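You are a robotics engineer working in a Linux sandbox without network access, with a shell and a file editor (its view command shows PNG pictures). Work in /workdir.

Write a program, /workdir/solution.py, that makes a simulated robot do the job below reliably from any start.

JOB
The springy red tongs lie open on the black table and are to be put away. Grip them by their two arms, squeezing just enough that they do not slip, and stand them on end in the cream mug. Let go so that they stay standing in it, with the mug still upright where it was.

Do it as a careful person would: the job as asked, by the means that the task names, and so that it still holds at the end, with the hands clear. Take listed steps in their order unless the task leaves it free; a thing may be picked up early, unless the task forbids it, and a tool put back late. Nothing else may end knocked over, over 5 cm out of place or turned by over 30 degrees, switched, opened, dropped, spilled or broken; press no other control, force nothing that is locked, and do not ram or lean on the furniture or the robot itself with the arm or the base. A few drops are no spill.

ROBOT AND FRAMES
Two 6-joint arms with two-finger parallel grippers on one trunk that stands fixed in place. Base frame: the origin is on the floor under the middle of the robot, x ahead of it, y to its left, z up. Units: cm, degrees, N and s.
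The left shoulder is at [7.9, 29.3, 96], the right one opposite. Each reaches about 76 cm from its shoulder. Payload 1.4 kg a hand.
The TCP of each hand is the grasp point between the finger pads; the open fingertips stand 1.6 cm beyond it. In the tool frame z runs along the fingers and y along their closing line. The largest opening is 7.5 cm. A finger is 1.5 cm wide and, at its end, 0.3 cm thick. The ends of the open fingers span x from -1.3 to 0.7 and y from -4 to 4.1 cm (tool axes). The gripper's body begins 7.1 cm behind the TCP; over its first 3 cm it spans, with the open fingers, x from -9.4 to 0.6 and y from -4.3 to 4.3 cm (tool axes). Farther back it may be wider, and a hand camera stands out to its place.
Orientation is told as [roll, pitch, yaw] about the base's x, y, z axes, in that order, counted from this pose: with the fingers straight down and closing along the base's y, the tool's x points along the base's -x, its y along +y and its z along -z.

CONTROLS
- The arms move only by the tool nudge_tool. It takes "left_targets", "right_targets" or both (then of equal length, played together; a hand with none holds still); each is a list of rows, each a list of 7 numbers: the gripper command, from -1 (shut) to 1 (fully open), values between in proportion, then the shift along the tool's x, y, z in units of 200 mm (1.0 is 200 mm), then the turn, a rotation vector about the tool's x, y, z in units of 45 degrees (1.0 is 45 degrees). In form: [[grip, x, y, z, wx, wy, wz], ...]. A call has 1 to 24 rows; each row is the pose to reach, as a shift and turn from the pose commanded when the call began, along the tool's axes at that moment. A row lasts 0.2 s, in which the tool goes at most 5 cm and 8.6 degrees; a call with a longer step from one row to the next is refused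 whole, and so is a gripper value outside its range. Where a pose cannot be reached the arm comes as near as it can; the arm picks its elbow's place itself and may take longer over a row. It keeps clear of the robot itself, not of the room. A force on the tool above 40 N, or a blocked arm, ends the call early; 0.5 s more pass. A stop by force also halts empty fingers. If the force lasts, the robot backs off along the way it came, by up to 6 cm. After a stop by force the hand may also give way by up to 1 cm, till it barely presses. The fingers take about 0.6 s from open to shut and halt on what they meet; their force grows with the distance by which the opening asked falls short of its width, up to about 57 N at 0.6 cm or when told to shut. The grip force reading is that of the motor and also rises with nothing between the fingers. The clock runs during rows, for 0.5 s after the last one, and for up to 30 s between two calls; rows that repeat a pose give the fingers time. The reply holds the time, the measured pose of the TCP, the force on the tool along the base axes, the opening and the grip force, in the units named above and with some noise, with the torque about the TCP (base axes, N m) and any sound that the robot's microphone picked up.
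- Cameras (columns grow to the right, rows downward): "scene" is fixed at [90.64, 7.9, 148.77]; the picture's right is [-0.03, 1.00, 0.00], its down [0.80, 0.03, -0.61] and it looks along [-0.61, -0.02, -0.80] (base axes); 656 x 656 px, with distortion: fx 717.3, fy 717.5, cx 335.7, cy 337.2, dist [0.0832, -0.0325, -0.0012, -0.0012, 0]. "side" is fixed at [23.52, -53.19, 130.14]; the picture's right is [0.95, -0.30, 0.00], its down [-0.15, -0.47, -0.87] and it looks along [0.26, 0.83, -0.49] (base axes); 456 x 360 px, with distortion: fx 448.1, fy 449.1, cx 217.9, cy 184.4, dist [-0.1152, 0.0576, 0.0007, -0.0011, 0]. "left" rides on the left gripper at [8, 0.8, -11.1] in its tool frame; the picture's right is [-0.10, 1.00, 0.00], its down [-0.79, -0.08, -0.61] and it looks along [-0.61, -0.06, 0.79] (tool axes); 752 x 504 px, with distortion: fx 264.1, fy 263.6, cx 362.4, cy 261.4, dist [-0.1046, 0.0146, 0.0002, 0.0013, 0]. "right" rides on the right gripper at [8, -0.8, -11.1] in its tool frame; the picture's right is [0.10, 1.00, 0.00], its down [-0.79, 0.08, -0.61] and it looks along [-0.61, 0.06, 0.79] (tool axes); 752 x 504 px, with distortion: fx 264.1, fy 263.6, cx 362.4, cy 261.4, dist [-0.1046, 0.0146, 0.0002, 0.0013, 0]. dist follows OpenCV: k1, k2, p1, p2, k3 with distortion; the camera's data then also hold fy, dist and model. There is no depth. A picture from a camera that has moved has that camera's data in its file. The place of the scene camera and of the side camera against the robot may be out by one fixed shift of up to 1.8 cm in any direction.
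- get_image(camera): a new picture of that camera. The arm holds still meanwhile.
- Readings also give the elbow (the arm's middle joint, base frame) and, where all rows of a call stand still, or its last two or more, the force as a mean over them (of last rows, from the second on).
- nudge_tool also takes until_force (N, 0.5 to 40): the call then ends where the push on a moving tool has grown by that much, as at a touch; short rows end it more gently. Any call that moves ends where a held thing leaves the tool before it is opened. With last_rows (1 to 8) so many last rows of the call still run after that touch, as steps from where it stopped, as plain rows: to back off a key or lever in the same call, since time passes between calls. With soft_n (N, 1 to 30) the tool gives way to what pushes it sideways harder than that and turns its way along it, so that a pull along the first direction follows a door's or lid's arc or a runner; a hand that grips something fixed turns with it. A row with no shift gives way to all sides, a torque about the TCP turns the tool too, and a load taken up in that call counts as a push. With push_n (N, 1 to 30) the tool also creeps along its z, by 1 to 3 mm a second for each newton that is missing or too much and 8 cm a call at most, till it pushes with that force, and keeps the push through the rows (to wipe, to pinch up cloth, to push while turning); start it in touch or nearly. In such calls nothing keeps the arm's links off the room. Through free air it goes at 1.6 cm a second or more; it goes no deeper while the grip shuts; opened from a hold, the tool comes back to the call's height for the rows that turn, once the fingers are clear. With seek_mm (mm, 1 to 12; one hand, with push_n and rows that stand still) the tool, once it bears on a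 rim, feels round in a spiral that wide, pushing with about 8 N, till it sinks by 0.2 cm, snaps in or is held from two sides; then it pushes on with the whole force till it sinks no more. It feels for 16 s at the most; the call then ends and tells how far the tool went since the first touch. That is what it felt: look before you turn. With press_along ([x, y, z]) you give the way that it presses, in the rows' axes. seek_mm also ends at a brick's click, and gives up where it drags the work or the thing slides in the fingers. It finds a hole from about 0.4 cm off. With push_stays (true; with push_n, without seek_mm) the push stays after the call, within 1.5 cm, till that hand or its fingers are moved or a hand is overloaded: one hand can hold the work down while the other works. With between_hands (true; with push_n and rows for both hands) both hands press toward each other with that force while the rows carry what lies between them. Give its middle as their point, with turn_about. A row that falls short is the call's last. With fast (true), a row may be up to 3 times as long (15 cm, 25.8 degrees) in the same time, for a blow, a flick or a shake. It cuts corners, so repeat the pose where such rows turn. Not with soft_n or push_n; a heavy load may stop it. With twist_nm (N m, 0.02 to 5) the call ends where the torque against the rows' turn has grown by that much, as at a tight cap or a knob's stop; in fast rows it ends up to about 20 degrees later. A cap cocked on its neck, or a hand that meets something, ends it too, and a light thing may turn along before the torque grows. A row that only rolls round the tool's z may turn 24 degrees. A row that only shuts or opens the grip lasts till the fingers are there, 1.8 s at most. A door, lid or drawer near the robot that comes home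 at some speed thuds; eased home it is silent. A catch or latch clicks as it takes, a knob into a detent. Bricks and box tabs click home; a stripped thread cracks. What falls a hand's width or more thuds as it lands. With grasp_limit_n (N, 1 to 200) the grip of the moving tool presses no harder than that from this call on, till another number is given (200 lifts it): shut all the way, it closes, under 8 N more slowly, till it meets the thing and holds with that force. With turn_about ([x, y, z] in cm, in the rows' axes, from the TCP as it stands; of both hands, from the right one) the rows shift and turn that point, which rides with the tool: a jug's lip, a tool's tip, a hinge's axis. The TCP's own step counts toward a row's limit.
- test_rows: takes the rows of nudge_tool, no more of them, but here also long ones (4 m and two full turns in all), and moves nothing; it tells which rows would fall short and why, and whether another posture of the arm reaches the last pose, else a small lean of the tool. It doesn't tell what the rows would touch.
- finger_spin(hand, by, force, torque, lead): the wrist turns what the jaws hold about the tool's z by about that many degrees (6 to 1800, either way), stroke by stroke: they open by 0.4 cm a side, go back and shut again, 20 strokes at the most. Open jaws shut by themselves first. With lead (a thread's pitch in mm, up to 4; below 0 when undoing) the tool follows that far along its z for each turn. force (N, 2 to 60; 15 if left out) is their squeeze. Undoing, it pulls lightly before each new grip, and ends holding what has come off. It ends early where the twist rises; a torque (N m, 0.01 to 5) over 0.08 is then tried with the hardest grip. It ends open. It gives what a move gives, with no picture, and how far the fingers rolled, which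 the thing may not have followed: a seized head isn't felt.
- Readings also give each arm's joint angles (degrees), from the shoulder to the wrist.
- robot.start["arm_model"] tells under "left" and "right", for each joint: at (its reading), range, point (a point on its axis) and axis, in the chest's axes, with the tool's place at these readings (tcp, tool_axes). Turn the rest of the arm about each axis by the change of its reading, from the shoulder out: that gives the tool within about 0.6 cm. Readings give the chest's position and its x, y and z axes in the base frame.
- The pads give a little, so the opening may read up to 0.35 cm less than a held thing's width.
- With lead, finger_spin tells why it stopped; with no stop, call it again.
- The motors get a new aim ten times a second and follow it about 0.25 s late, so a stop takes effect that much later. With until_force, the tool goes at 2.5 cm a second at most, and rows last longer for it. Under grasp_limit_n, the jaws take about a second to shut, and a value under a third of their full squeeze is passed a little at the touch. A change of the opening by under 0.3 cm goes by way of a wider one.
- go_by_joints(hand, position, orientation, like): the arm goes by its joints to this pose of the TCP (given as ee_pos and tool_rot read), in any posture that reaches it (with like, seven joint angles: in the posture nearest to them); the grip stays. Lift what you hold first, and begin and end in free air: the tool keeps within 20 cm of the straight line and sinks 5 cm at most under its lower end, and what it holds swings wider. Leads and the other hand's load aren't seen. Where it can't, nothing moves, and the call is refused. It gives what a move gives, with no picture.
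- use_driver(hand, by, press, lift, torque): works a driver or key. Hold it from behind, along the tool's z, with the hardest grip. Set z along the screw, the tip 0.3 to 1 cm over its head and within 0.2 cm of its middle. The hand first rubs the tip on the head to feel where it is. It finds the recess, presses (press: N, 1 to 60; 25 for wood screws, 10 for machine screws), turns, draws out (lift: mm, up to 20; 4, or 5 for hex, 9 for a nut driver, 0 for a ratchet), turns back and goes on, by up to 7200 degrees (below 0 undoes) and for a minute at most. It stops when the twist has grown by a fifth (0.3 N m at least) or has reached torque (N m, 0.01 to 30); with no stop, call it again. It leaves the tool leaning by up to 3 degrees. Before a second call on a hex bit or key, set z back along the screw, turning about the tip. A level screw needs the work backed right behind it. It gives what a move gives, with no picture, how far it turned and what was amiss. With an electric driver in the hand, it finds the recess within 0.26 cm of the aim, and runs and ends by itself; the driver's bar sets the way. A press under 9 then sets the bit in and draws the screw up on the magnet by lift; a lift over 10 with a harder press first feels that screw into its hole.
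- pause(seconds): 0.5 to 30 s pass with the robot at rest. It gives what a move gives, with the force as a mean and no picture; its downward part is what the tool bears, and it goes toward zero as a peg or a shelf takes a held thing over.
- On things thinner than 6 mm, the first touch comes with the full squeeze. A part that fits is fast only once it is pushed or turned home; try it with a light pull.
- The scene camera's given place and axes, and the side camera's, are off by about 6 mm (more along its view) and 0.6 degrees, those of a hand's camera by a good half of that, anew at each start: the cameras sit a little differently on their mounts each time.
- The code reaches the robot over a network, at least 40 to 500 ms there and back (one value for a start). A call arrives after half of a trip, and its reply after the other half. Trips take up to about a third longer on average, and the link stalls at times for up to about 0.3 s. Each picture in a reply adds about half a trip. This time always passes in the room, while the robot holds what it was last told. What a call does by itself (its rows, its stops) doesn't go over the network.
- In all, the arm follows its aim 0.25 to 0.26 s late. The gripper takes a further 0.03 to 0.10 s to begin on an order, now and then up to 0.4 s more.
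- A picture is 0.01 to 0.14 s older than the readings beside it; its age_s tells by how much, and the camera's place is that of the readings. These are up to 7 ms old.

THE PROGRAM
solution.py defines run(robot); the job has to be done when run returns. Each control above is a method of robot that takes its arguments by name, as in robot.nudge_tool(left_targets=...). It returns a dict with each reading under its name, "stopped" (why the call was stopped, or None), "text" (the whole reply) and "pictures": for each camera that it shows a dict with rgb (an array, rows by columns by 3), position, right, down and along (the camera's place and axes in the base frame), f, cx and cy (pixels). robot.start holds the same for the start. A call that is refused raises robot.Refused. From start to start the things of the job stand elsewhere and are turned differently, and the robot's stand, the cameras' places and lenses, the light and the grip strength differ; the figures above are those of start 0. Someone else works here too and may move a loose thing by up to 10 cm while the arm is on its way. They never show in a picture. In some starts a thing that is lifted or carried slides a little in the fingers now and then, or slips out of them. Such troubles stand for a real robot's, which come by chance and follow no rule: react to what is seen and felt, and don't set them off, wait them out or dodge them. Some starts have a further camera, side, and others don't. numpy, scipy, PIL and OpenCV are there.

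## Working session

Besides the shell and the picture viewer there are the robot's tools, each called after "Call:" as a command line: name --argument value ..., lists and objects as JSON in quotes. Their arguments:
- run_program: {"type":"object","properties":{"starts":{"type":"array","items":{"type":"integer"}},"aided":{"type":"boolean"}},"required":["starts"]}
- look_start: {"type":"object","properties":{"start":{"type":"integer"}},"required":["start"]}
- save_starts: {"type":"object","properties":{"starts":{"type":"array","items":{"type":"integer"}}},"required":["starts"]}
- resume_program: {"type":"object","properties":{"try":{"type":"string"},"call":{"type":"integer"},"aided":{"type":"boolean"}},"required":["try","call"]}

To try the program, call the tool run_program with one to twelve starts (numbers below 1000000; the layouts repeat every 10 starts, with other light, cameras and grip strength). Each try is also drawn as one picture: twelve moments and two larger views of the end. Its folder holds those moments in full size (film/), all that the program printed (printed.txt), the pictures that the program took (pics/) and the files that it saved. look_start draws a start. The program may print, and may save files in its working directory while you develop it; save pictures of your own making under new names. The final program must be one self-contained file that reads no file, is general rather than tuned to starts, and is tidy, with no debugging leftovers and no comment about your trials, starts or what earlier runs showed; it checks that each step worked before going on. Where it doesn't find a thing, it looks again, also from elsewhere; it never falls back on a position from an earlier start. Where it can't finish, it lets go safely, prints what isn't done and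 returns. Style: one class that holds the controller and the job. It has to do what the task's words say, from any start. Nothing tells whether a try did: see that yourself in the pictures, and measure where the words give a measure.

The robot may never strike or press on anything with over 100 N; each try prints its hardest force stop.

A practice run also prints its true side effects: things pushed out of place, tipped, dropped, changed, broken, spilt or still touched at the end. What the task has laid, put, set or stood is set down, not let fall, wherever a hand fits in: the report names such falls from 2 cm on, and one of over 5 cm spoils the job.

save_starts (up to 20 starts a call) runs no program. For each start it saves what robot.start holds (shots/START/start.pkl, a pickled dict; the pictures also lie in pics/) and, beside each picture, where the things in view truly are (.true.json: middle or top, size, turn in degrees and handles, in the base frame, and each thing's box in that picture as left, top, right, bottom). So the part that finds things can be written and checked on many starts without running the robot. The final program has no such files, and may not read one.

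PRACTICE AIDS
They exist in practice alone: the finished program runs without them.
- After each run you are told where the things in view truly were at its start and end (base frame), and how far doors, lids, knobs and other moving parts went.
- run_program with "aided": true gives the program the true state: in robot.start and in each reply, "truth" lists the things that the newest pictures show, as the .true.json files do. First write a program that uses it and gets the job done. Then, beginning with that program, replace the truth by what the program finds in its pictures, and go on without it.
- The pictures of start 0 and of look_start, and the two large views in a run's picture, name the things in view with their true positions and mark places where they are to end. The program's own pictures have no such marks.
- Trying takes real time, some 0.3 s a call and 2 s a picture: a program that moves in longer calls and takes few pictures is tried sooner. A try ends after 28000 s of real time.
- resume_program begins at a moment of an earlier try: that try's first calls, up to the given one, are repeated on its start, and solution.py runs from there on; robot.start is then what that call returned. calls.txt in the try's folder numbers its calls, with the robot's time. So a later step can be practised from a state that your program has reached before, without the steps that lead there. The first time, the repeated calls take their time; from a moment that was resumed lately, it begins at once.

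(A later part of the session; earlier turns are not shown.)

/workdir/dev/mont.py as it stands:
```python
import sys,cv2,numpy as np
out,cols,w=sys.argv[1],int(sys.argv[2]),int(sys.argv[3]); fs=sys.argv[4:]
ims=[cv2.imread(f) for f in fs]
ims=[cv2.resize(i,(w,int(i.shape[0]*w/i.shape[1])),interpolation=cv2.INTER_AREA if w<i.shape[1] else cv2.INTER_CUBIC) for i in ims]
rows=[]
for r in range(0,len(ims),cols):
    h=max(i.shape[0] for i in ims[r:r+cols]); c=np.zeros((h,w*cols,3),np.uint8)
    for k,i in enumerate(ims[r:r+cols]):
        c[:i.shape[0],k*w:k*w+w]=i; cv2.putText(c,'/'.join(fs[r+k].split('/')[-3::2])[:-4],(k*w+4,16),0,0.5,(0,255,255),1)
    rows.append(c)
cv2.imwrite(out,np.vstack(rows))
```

Call:
run_program --starts '[1,2,3,4,5]' --aided true

```text
start 1: the program ran to its end; ended at 103 s after 76 calls; force stops 0; side effects: none; picture: runs/007_start1/film.png
truly, at the start (base frame, cm): tongs middle [58.2, 11.5, 77.5], turned 173.0 degrees; used mug top [59.5, -6.0, 76.7], turned -149.0 degrees; mug middle [58.0, -6.9, 80.7], turned -149.0 degrees; small screw lid middle [66.0, -19.0, 76.7], turned -90.0 degrees
truly, at the end (base frame, cm): tongs middle [58.9, -7.0, 86.9], turned 42.0 degrees; used mug top [59.5, -6.0, 76.7], turned -149.0 degrees; stalk end middle [65.2, 24.8, 76.1], turned 60.0 degrees; leaf crumb middle [67.2, 31.0, 76.1], turned -40.0 degrees; mug middle [58.0, -6.9, 80.7], turned -149.0 degrees; small screw lid middle [66.0, -19.0, 76.7], turned -90.0 degrees
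truly, parts that move: scale tare button slides from 0 (shut) to 2 (open) mm: -0 at the start, -0 to -0 on the way, -0 at the end; scale power button slides from 0 (shut) to 2 (open) mm: -0 at the start, -0 to -0 on the way, -0 at the end; syrup pump slides from 0 (shut) to 13 (open) mm: -0 at the start, -0 to -0 on the way, -0 at the end
0.77  0.  ]  | T h[60.7, 12.4, 77.5] yaw 173.0 tilt 0 z[76.0, 79.0] M [59.59 -5.95] tilt 0 rel [ 1.11 18.35]
   lying #16: h [60.67 11.79 77.5 ] yaw 172.5 sh 0.84 107 err [-0.    0.   -0.35  0.27  0.91  0.  ]  | T h[60.7, 12.4, 77.5] yaw 173.0 tilt 0 z[76.0, 79.0] M [59.59 -5.95] tilt 0 rel [ 1.11 18.35]
      shut 20.0 1.58 5.7 [-5.3, 1.9, 0.3] [59.35 12.22 78.39]
      shut 21.2 1.58 5.6 [-5.2, 0.7, 1.1] [59.36 12.22 78.39]
shut #18 t21 -> None op [1.58, 7.51] gf [5.6, 0.1]
pick_up #19 t24 -> True op [1.58, 7.51] gf [5.7, 0.1]
lay_down #32 t43 -> None op [5.4, 7.51] gf [0.2, 0.0]
survey #36 t43 -> True op [5.4, 7.51] gf [0.2, 0.0]
   plan ('left', [1, 5, 0], True, 1.1)
   lying #41: h [42.94 14.47 77.5 ] yaw 91.3 sh 0.97 143 err [-0.01 -0.   -0.27 -3.03 -0.31  0.1 ]  | T h[43.1, 15.5, 77.5] yaw 93.0 tilt 0 z[76.0, 79.0] M [59.59 -5.95] tilt 0 rel [-16.49  21.45]
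approach #41 t48 -> ok op [5.4, 7.51] gf [0.2, 0.0]
   lying #44: h [42.82 15.03 77.5 ] yaw 91.1 sh 0.94 132 err [ 0.   -0.01 -0.38 -1.46 -0.77  0.02]  | T h[43.1, 15.5, 77.5] yaw 93.0 tilt 0 z[76.0, 79.0] M [59.59 -5.95] tilt 0 rel [-16.49  21.45]
   lying #46: h [42.8  15.17 77.5 ] yaw 91.4 sh 0.74 103 err [ 0.   -0.01 -0.21 -1.74 -0.75  0.06]  | T h[43.1, 15.5, 77.5] yaw 93.0 tilt 0 z[76.0, 79.0] M [59.59 -5.95] tilt 0 rel [-16.49  21.45]
      shut 58.0 1.64 6.9 [1.0, -0.7, 1.8] [42.95 16.28 78.33]
      shut 59.3 1.64 6.0 [1.0, -0.4, 0.7] [42.95 16.28 78.33]
shut #48 t59 -> None op [1.64, 7.51] gf [6.0, 0.0]
pick_up #49 t62 -> True op [1.65, 7.51] gf [5.1, 0.1]
carry_to_mug #55 t73 -> ok op [1.65, 7.51] gf [5.9, 0.0]
   over #58: sh [0.37 0.51 0.46] ht 13.64 aside 0.82 tilt 1.7 rel [-0.24  0.38] hz 102.23  | T h[59.8, -5.0, 102.3] yaw 70.0 tilt 88 z[89.5, 110.3] M [59.59 -5.95] tilt 0 rel [0.21 0.95]
   over #63: sh [0.27 0.45 0.37] ht 3.32 aside 0.22 tilt 0.4 rel [-0.12 -0.08] hz 91.92  | T h[59.9, -5.5, 91.7] yaw 51.0 tilt 90 z[79.0, 99.7] M [59.59 -5.95] tilt 0 rel [0.31 0.45]
   over #67: sh [0.55 0.29] ht 0.89 aside 0.28 tilt 1.1 rel [0.25 0.07] hz 89.48  | T h[60.3, -5.1, 89.4] yaw 58.0 tilt 90 z[76.6, 97.4] M [59.59 -5.95] tilt 0 rel [0.71 0.85]
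lower_into_mug #67 t84 -> ok op [1.41, 7.51] gf [7.2, 0.0]
   over #75: sh [0.6  0.44 0.63 0.42] ht 0.73 aside 0.29 tilt 0.6 rel [ 0.03 -0.15] hz 89.33  | T h[59.5, -6.0, 89.2] yaw 42.0 tilt 90 z[76.7, 97.1] M [59.59 -5.95] tilt 0 rel [-0.09 -0.05]
release_in_mug #76 t103 -> True op [7.48, 7.51] gf [0.1, 0.1]
Done: the tongs stand in the mug.

start 2: the program ran to its end; ended at 88 s after 54 calls; force stops 0; side effects: none; picture: runs/007_start2/film.png
truly, at the start (base frame, cm): tongs middle [57.3, -2.6, 77.5], turned -78.0 degrees; used mug top [60.6, -20.8, 76.7], turned -77.0 degrees; mug middle [61.0, -22.6, 80.7], turned -77.0 degrees
truly, at the end (base frame, cm): tongs middle [60.7, -21.9, 87.1], turned 171.0 degrees; used mug top [60.6, -20.8, 76.7], turned -77.0 degrees; mug middle [61.0, -22.6, 80.7], turned -77.0 degrees
truly, parts that move: scale tare button slides from 0 (shut) to 2 (open) mm: -0 at the start, -0 to -0 on the way, -0 at the end; scale power button slides from 0 (shut) to 2 (open) mm: -0 at the start, -0 to -0 on the way, -0 at the end; syrup pump slides from 0 (shut) to 13 (open) mm: -0 at the start, -0 to -0 on the way, -0 at the end
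survey #4 t0 -> True op [7.53, 7.52] gf [0.0, 0.0]
   plan ('right', [1, 0, 20], True, 5.4)
   lying #11: h [55.96  0.2  77.5 ] yaw -79.3 sh 0.97 145 err [ 0.01 -0.   -1.21 -0.94 -1.37  0.17]  | T h[55.7, -0.6, 77.5] yaw -78.0 tilt 0 z[76.0, 79.0] M [ 60.58 -20.8 ] tilt 0 rel [-4.88 20.2 ]
approach #11 t13 -> ok op [7.53, 5.4] gf [0.1, 0.1]
   lying #15: h [55.75 -0.09 77.5 ] yaw -79.7 sh 0.97 144 err [ 0.    0.   -1.03 -1.45 -0.74  0.04]  | T h[55.7, -0.6, 77.5] yaw -78.0 tilt 0 z[76.0, 79.0] M [ 60.58 -20.8 ] tilt 0 rel [-4.88 20.2 ]
   lying #18: h [55.62 -0.12 77.5 ] yaw -79.6 sh 0.95 129 err [ 0.    0.   -0.91 -1.69 -0.59 -0.01]  | T h[55.7, -0.6, 77.5] yaw -78.0 tilt 0 z[76.0, 79.0] M [ 60.58 -20.8 ] tilt 0 rel [-4.88 20.2 ]
      shut 28.0 1.75 6.1 [6.3, 5.0, 1.3] [55.73 -1.59 79.65]
      shut 29.5 1.75 6.0 [4.0, 2.2, 1.8] [55.73 -1.59 79.64]
shut #20 t30 -> None op [7.53, 1.75] gf [0.1, 6.0]
pick_up #21 t32 -> True op [7.53, 1.46] gf [0.0, 6.2]
carry_to_mug #27 t46 -> ok op [7.53, 1.46] gf [0.0, 6.4]
   over #30: sh [0.44 0.42 0.49] ht 13.08 aside 1.46 tilt 7.8 rel [3.   0.26] hz 101.57  | T h[64.3, -19.9, 101.4] yaw 144.0 tilt 84 z[88.7, 109.5] M [ 60.58 -20.8 ] tilt 0 rel [3.72 0.9 ]
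   over #35: sh [0.62 0.39 0.48] ht 12.27 aside 0.73 tilt 4.4 rel [ 1.01 -0.91] hz 100.83  | T h[62.0, -20.8, 100.9] yaw 101.0 tilt 86 z[88.0, 108.9] M [ 60.58 -20.8 ] tilt 0 rel [ 1.42 -0.  ]
   over #41: sh [0.54 0.37] ht 3.11 aside 0.32 tilt 3.9 rel [ 0.53 -0.11] hz 91.69  | T h[61.6, -20.1, 91.8] yaw 92.0 tilt 87 z[79.0, 99.8] M [ 60.58 -20.8 ] tilt 0 rel [1.02 0.7 ]
   over #45: sh [0.31 0.31] ht 0.93 aside 0.44 tilt 4.7 rel [ 0.59 -0.16] hz 89.49  | T h[61.9, -20.2, 89.7] yaw 86.0 tilt 87 z[76.8, 97.7] M [ 60.58 -20.8 ] tilt 0 rel [1.32 0.6 ]
lower_into_mug #45 t65 -> ok op [7.53, 1.46] gf [0.0, 5.5]
   over #53: sh [0.46 0.46 0.49] ht 0.68 aside 0.31 tilt 3.8 rel [ 0.89 -0.22] hz 89.26  | T h[61.4, -21.0, 89.3] yaw 171.0 tilt 86 z[76.7, 97.4] M [ 60.58 -20.8 ] tilt 0 rel [ 0.82 -0.2 ]
release_in_mug #54 t88 -> True op [7.53, 7.49] gf [0.0, 0.1]
Done: the tongs stand in the mug.

start 3: the program ran to its end; ended at 77 s after 47 calls; force stops 0; side effects: none; picture: runs/007_start3/film.png
truly, at the start (base frame, cm): tongs middle [50.5, 13.2, 77.5], turned 48.0 degrees; used mug top [63.1, -7.3, 76.7], turned 160.0 degrees; mug middle [61.4, -6.7, 80.7], turned 160.0 degrees
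truly, at the end (base frame, cm): tongs middle [62.5, -8.2, 86.9], turned -28.0 degrees; used mug top [63.1, -7.3, 76.7], turned 160.0 degrees
truly, parts that move: scale tare button slides from 0 (shut) to 2 (open) mm: -0 at the start, -0 to -0 on the way, -0 at the end; syrup pump slides from 0 (shut) to 13 (open) mm: -0 at the start, -0 to -0 on the way, -0 at the end
survey #4 t0 -> True op [7.49, 7.47] gf [0.0, 0.0]
   plan ('left', [1, 10, 0], True, 1.5)
   lying #11: h [49.59  9.92 77.5 ] yaw 43.4 sh 0.96 143 err [ 0.01  0.   -0.96 -1.89  3.33  0.38]  | T h[49.7, 10.7, 77.5] yaw 48.0 tilt 0 z[76.0, 79.0] M [63.14 -7.33] tilt 0 rel [-13.44  18.03]
approach #11 t12 -> ok op [5.42, 7.47] gf [0.1, 0.0]
   lying #14: h [49.87  9.95 77.5 ] yaw 43.4 sh 0.95 141 err [-0.   -0.   -1.04 -1.32  2.65  0.  ]  | T h[49.7, 10.7, 77.5] yaw 48.0 tilt 0 z[76.0, 79.0] M [63.14 -7.33] tilt 0 rel [-13.44  18.03]
   lying #16: h [49.87 10.03 77.5 ] yaw 43.5 sh 0.79 115 err [-0.   -0.   -0.75 -1.25  2.94 -0.  ]  | T h[49.7, 10.7, 77.5] yaw 48.0 tilt 0 z[76.0, 79.0] M [63.14 -7.33] tilt 0 rel [-13.44  18.03]
      shut 24.4 1.95 5.5 [-4.9, 2.6, 1.9] [50.58 10.97 79.02]
      shut 25.7 1.95 5.9 [-3.7, 2.2, 1.1] [50.59 10.97 79.02]
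shut #18 t26 -> None op [1.95, 7.47] gf [5.9, 0.1]
pick_up #19 t29 -> True op [1.55, 7.47] gf [7.0, 0.1]
carry_to_mug #25 t42 -> ok op [1.55, 7.47] gf [6.3, 0.0]
   over #28: sh [0.44 0.66 0.34] ht 13.72 aside 0.97 tilt 4.0 rel [ 0.05 -0.26] hz 102.29  | T h[63.7, -6.9, 102.4] yaw 83.0 tilt 88 z[89.7, 110.4] M [63.14 -7.33] tilt 0 rel [0.56 0.43]
   over #33: sh [0.33 0.53 0.22] ht 3.29 aside 0.16 tilt 1.0 rel [0.02 0.09] hz 91.88  | T h[63.7, -6.6, 91.8] yaw 50.0 tilt 90 z[79.0, 99.8] M [63.14 -7.33] tilt 0 rel [0.56 0.73]
   over #38: sh [0.28 0.58] ht 0.78 aside 1.24 tilt 2.7 rel [0.36 0.53] hz 89.37  | T h[63.9, -6.4, 89.5] yaw 62.0 tilt 89 z[76.6, 97.5] M [63.14 -7.33] tilt 0 rel [0.76 0.93]
lower_into_mug #38 t56 -> ok op [1.55, 7.47] gf [6.6, 0.0]
   over #46: sh [0.41 0.42 0.48 0.6 ] ht 0.70 aside 0.03 tilt 0.1 rel [ 0.   -0.04] hz 89.30  | T h[63.1, -7.3, 89.2] yaw -28.0 tilt 90 z[76.7, 97.1] M [63.14 -7.33] tilt 0 rel [-0.04  0.03]
release_in_mug #47 t77 -> True op [7.46, 7.47] gf [0.0, 0.1]
Done: the tongs stand in the mug.

start 4: the program ran to its end; ended at 211 s after 160 calls; force stops 0; side effects: none; picture: runs/007_start4/film.png
truly, at the start (base frame, cm): tongs middle [59.7, 13.9, 77.5], turned 93.0 degrees; used mug top [63.1, -6.9, 76.7], turned -69.0 degrees; mug middle [63.7, -8.6, 80.7], turned -69.0 degrees
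truly, at the end (base frame, cm): tongs middle [62.8, 14.8, 77.5], turned 58.0 degrees; used mug top [63.1, -6.9, 76.7], turned -69.0 degrees; leaf crumb middle [71.5, 12.0, 76.1], turned 30.0 degrees; stalk end middle [70.0, 19.9, 76.1], turned 52.0 degrees; mug middle [63.7, -8.6, 80.7], turned -69.0 degrees; leaf crumb middle [75.0, 2.0, 76.1], turned -80.0 degrees; stalk tray middle [91.6, 16.4, 78.2], turned -90.0 degrees; scale tare button middle [87.1, -6.5, 77.7], slid to -0.0 (shut 0.0, open 0.2); scale power button middle [89.2, -6.5, 77.7], slid to -0.0 (shut 0.0, open 0.2); small screw lid middle [71.0, -24.0, 76.7], turned -90.0 degrees; herb tray middle [89.1, 39.4, 78.2], turned -90.0 degrees; kitchen scale middle [95.9, -5.0, 77.0], turned -90.0 degrees; filter bag pack middle [98.1, -3.8, 79.7]; weighing tub middle [98.3, -3.8, 80.3], turned -92.0 degrees
truly, parts that move: scale tare button slides from 0 (shut) to 2 (open) mm: -0 at the start, -0 to -0 on the way, -0 at the end; scale power button slides from 0 (shut) to 2 (open) mm: -0 at the start, -0 to -0 on the way, -0 at the end
79.0] M [63.04 -6.87] tilt 0 rel [-1.34 19.07]
   lying #114: h [62.01 11.73 77.5 ] yaw 72.3 sh 0.80 111 err [-0.   -0.    0.57 -1.1   1.27 -0.01]  | T h[61.7, 12.2, 77.5] yaw 71.0 tilt 0 z[76.0, 79.0] M [63.04 -6.87] tilt 0 rel [-1.34 19.07]
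      shut 152.3 2.53 5.4 [4.6, -2.9, 2.0] [62.19 12.8  78.61]
      shut 153.6 2.51 5.8 [4.4, -2.7, 1.2] [62.2  12.8  78.61]
shut #116 t154 -> None op [2.51, 7.51] gf [5.8, 0.1]
pick_up #118 t159 -> False op [5.34, 7.51] gf [0.0, 0.1]
survey #122 t159 -> True op [5.34, 7.51] gf [0.0, 0.1]
   plan ('left', [1, 5, -20], True, 4.5)
   lying #127: h [62.43 11.4  77.5 ] yaw 68.2 sh 0.97 145 err [ 0.02  0.01  0.19 -0.71  1.65 -0.11]  | T h[62.2, 12.2, 77.5] yaw 67.0 tilt 0 z[76.0, 79.0] M [63.04 -6.87] tilt 0 rel [-0.84 19.07]
approach #127 t164 -> ok op [5.34, 7.51] gf [0.0, 0.0]
   lying #131: h [62.37 11.45 77.5 ] yaw 68.0 sh 0.91 139 err [ 0.   -0.    0.16  0.23  1.23  0.02]  | T h[62.2, 12.2, 77.5] yaw 67.0 tilt 0 z[76.0, 79.0] M [63.04 -6.87] tilt 0 rel [-0.84 19.07]
   lying #135: h [62.37 11.61 77.5 ] yaw 68.0 sh 0.81 113 err [-0.   -0.    0.45 -0.71  1.68 -0.  ]  | T h[62.2, 12.2, 77.5] yaw 67.0 tilt 0 z[76.0, 79.0] M [63.04 -6.87] tilt 0 rel [-0.84 19.07]
      shut 177.6 2.63 5.5 [0.0, -0.7, 1.9] [62.44 12.85 78.64]
      shut 178.9 2.28 6.2 [1.1, -1.4, 0.9] [62.44 12.88 78.63]
      shut 180.2 2.22 6.3 [0.4, -1.2, 1.0] [62.44 12.88 78.63]
shut #138 t180 -> None op [2.22, 7.51] gf [6.3, 0.1]
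pick_up #140 t186 -> False op [5.4, 7.51] gf [0.0, 0.1]
survey #144 t186 -> True op [5.4, 7.51] gf [0.0, 0.1]
   plan ('left', [1, 10, -20], True, 4.2)
   lying #149: h [62.35 11.38 77.5 ] yaw 62.4 sh 0.97 143 err [ 0.02  0.01  0.2  -0.6   1.86 -0.09]  | T h[62.2, 12.3, 77.5] yaw 61.0 tilt 0 z[76.0, 79.0] M [63.04 -6.87] tilt 0 rel [-0.84 19.17]
approach #149 t190 -> ok op [5.4, 7.51] gf [0.1, 0.0]
   lying #152: h [62.3  11.62 77.5 ] yaw 62.1 sh 0.93 140 err [ 0.   -0.    0.23  0.36  1.6   0.03]  | T h[62.2, 12.3, 77.5] yaw 61.0 tilt 0 z[76.0, 79.0] M [63.04 -6.87] tilt 0 rel [-0.84 19.17]
   lying #156: h [62.49 11.97 77.5 ] yaw 62.8 sh 0.80 110 err [-0.   -0.01  0.26  0.15  1.71 -0.06]  | T h[62.2, 12.3, 77.5] yaw 61.0 tilt 0 z[76.0, 79.0] M [63.04 -6.87] tilt 0 rel [-0.84 19.17]
      shut 203.6 2.56 6.1 [-4.8, 1.7, 2.3] [62.85 13.09 78.76]
      shut 204.9 2.56 5.1 [-5.0, 2.0, 3.1] [62.86 13.09 78.76]
shut #158 t205 -> None op [2.56, 7.51] gf [5.1, 0.0]
pick_up #160 t211 -> False op [5.42, 7.51] gf [0.1, 0.1]
Not done.

start 5: the program ran to its end; ended at 84 s after 51 calls; force stops 0; side effects: none; picture: runs/007_start5/film.png
truly, at the start (base frame, cm): tongs middle [60.1, 12.8, 77.5], turned -121.0 degrees; used mug top [44.4, -13.8, 76.7], turned -151.0 degrees; mug middle [42.8, -14.7, 80.7], turned -151.0 degrees; small screw lid middle [71.0, -19.0, 76.7], turned -90.0 degrees
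truly, at the end (base frame, cm): tongs middle [43.7, -14.5, 87.1], turned 131.0 degrees; used mug top [44.4, -13.8, 76.7], turned -151.0 degrees; mug middle [42.8, -14.7, 80.7], turned -151.0 degrees
truly, parts that move: scale tare button slides from 0 (shut) to 2 (open) mm: -0 at the start, -0 to -0 on the way, -0 at the end; scale power button slides from 0 (shut) to 2 (open) mm: -0 at the start, -0 to -0 on the way, -0 at the end
survey #4 t0 -> True op [7.48, 7.5] gf [0.0, 0.0]
   plan ('left', [1, 0, 15], True, 3.6)
   lying #11: h [60.42 15.42 77.5 ] yaw -122.0 sh 0.97 145 err [-0.01 -0.01  0.35 -1.25 -0.75  0.05]  | T h[60.3, 15.4, 77.5] yaw -121.0 tilt 0 z[76.0, 79.0] M [ 44.42 -13.8 ] tilt 0 rel [15.88 29.2 ]
approach #11 t10 -> ok op [5.4, 7.5] gf [0.0, 0.0]
   lying #15: h [60.24 15.25 77.5 ] yaw -122.6 sh 0.97 137 err [ 0.    0.    0.41 -0.92 -0.57  0.05]  | T h[60.3, 15.4, 77.5] yaw -121.0 tilt 0 z[76.0, 79.0] M [ 44.42 -13.8 ] tilt 0 rel [15.88 29.2 ]
   lying #18: h [60.2  15.13 77.5 ] yaw -122.5 sh 0.93 126 err [ 0.    0.    0.47 -0.77 -0.58 -0.  ]  | T h[60.3, 15.4, 77.5] yaw -121.0 tilt 0 z[76.0, 79.0] M [ 44.42 -13.8 ] tilt 0 rel [15.88 29.2 ]
      shut 25.2 1.55 6.0 [6.9, -0.8, 1.1] [59.49 14.06 78.08]
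      shut 26.6 1.55 6.0 [6.2, 0.3, 0.7] [59.5  14.06 78.08]
shut #20 t27 -> None op [1.55, 7.5] gf [6.0, 0.0]
pick_up #21 t30 -> True op [1.56, 7.5] gf [6.0, 0.0]
carry_to_mug #27 t43 -> ok op [1.56, 7.5] gf [5.8, 0.1]
   over #30: sh [0.51 0.33 0.44] ht 13.16 aside 0.79 tilt 5.9 rel [ 0.46 -0.31] hz 101.70  | T h[45.6, -13.8, 101.7] yaw 69.0 tilt 84 z[88.9, 109.8] M [ 44.42 -13.8 ] tilt 0 rel [1.18 0.  ]
   over #36: sh [0.38 0.4  0.29] ht 3.25 aside 0.09 tilt 3.3 rel [ 0.07 -0.81] hz 91.83  | T h[45.3, -14.3, 91.8] yaw 45.0 tilt 86 z[79.0, 99.9] M [ 44.42 -13.8 ] tilt 0 rel [ 0.88 -0.5 ]
   over #42: sh [0.36 0.39 0.28] ht 1.07 aside 0.34 tilt 4.9 rel [ 0.3  -0.67] hz 89.63  | T h[45.6, -14.3, 89.5] yaw 53.0 tilt 85 z[76.7, 97.6] M [ 44.42 -13.8 ] tilt 0 rel [ 1.18 -0.5 ]
lower_into_mug #42 t60 -> ok op [1.56, 7.5] gf [5.9, 0.0]
   over #50: sh [0.37 0.54 0.69 0.38] ht 0.81 aside 0.29 tilt 2.3 rel [ 0.46 -0.61] hz 89.40  | T h[44.8, -14.3, 89.3] yaw 131.0 tilt 87 z[76.7, 97.4] M [ 44.42 -13.8 ] tilt 0 rel [ 0.38 -0.5 ]
release_in_mug #51 t83 -> True op [7.5, 7.5] gf [0.1, 0.0]
Done: the tongs stand in the mug.
```

```bash
cd /workdir/dev; cut -c1-170 ../runs/007_start4/printed.txt | head -40; ls ../runs/007_start4/film; python3 mont.py a.png 3 656 ../runs/007_start4/film/0[2-7]*
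```

```text
survey #4 t0 -> True op [7.52, 7.51] gf [0.0, 0.1]
   plan ('left', [-1, -10, -15], False, 6.6)
   lying #11: h [61.52 11.43 77.5 ] yaw 93.8 sh 0.99 145 err [ 0.02  0.01 -0.16  0.82  0.06 -0.04]  | T h[60.9, 11.6, 77.5] yaw 93.0 tilt 0 z[76.0, 79.0] M [63.04 -6.87] 
approach #11 t10 -> ok op [5.39, 7.51] gf [0.0, 0.1]
   lying #15: h [61.21 11.44 77.5 ] yaw 93.8 sh 0.95 138 err [ 0.   -0.    0.01  1.27  1.19  0.  ]  | T h[60.9, 11.6, 77.5] yaw 93.0 tilt 0 z[76.0, 79.0] M [63.04 -6.87] 
   lying #18: h [61.22 11.36 77.5 ] yaw 93.8 sh 0.85 121 err [-0.    0.    0.15  1.13  1.31  0.  ]  | T h[60.9, 11.6, 77.5] yaw 93.0 tilt 0 z[76.0, 79.0] M [63.04 -6.87] 
      shut 23.3 2.43 6.8 [-3.2, 0.8, 2.0] [61.   12.33 78.89]
      shut 24.6 2.43 6.2 [-2.2, 1.0, 2.2] [61.   12.33 78.89]
shut #20 t25 -> None op [2.43, 7.51] gf [6.2, 0.0]
pick_up #22 t30 -> False op [5.45, 7.51] gf [0.2, 0.0]
survey #26 t30 -> True op [5.45, 7.51] gf [0.2, 0.0]
   plan ('left', [1, 0, -20], True, 5.5)
   lying #32: h [61.39 11.05 77.5 ] yaw 92.0 sh 0.97 147 err [ 0.02  0.01  0.03  0.94  0.42 -0.07]  | T h[60.9, 11.7, 77.5] yaw 91.0 tilt 0 z[76.0, 79.0] M [63.04 -6.87] 
approach #32 t41 -> ok op [5.45, 7.51] gf [0.1, 0.0]
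   lying #35: h [61.29 11.06 77.5 ] yaw 92.1 sh 0.96 143 err [ 0.   -0.    0.16  1.05  0.18 -0.01]  | T h[60.9, 11.7, 77.5] yaw 91.0 tilt 0 z[76.0, 79.0] M [63.04 -6.87] 
   lying #38: h [61.33 11.26 77.5 ] yaw 92.3 sh 0.93 124 err [-0.   -0.    0.26  1.11  0.22 -0.01]  | T h[60.9, 11.7, 77.5] yaw 91.0 tilt 0 z[76.0, 79.0] M [63.04 -6.87] 
      shut 52.3 2.41 5.4 [-7.3, 3.1, 0.9] [60.96 12.37 78.5 ]
      shut 53.6 2.41 5.7 [-6.9, 3.0, 0.3] [60.96 12.37 78.51]
shut #40 t54 -> None op [2.41, 7.51] gf [5.7, 0.0]
pick_up #42 t61 -> False op [5.44, 7.51] gf [0.0, 0.0]
survey #46 t61 -> True op [5.44, 7.51] gf [0.0, 0.0]
   plan ('left', [1, 0, -20], True, 5.2)
   lying #51: h [61.65 11.35 77.5 ] yaw 87.7 sh 0.96 146 err [ 0.02  0.01  0.03  0.42  0.52 -0.1 ]  | T h[61.1, 11.9, 77.5] yaw 86.0 tilt 0 z[76.0, 79.0] M [63.04 -6.87] 
approach #51 t66 -> ok op [5.44, 7.51] gf [0.1, 0.1]
   lying #54: h [61.44 11.27 77.5 ] yaw 87.5 sh 0.97 145 err [0.   0.   0.21 1.13 0.68 0.01]  | T h[61.1, 11.9, 77.5] yaw 86.0 tilt 0 z[76.0, 79.0] M [63.04 -6.87] tilt 0
   lying #56: h [61.46 11.44 77.5 ] yaw 87.7 sh 0.90 119 err [-0.   -0.    0.26  1.02  0.32 -0.01]  | T h[61.1, 11.9, 77.5] yaw 86.0 tilt 0 z[76.0, 79.0] M [63.04 -6.87] 
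      shut 77.2 2.55 5.2 [-7.7, 3.3, 1.9] [61.23 12.49 78.73]
      shut 78.5 2.55 5.4 [-7.2, 2.3, -0.1] [61.24 12.49 78.73]
shut #58 t78 -> None op [2.55, 7.51] gf [5.4, 0.0]
pick_up #60 t85 -> False op [5.35, 7.51] gf [0.1, 0.1]
survey #64 t85 -> True op [5.35, 7.51] gf [0.1, 0.1]
   plan ('left', [1, 0, -20], True, 5.1)
   lying #69: h [61.93 11.45 77.5 ] yaw 82.8 sh 0.97 147 err [ 0.02  0.01  0.1   0.62  0.55 -0.1 ]  | T h[61.4, 12.0, 77.5] yaw 81.0 tilt 0 z[76.0, 79.0] M [63.04 -6.87] 
approach #69 t91 -> ok op [5.35, 7.51] gf [0.0, 0.1]
   lying #73: h [61.68 11.28 77.5 ] yaw 82.5 sh 0.95 143 err [0.   0.   0.13 1.03 0.61 0.03]  | T h[61.4, 12.0, 77.5] yaw 81.0 tilt 0 z[76.0, 79.0] M [63.04 -6.87] tilt 0
   lying #76: h [61.67 11.37 77.5 ] yaw 82.6 sh 0.90 123 err [ 0.   -0.    0.26  1.02  0.3  -0.01]  | T h[61.4, 12.0, 77.5] yaw 81.0 tilt 0 z[76.0, 79.0] M [63.04 -6.87] 
      shut 104.0 2.41 5.1 [-1.0, -0.1, 1.9] [61.68 12.71 78.81]
      shut 105.3 2.42 6.0 [-1.9, 0.3, 2.5] [61.68 12.71 78.82]
shut #78 t105 -> None op [2.42, 7.51] gf [6.0, 0.1]
pick_up #80 t111 -> False op [5.38, 7.51] gf [0.1, 0.0]
00_0s.png
01_11s.png
02_30s.png
03_46s.png
04_66s.png
05_83s.png
06_97s.png
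07_111s.png
08_136s.png
09_159s.png
10_183s.png
11_211s.png
```

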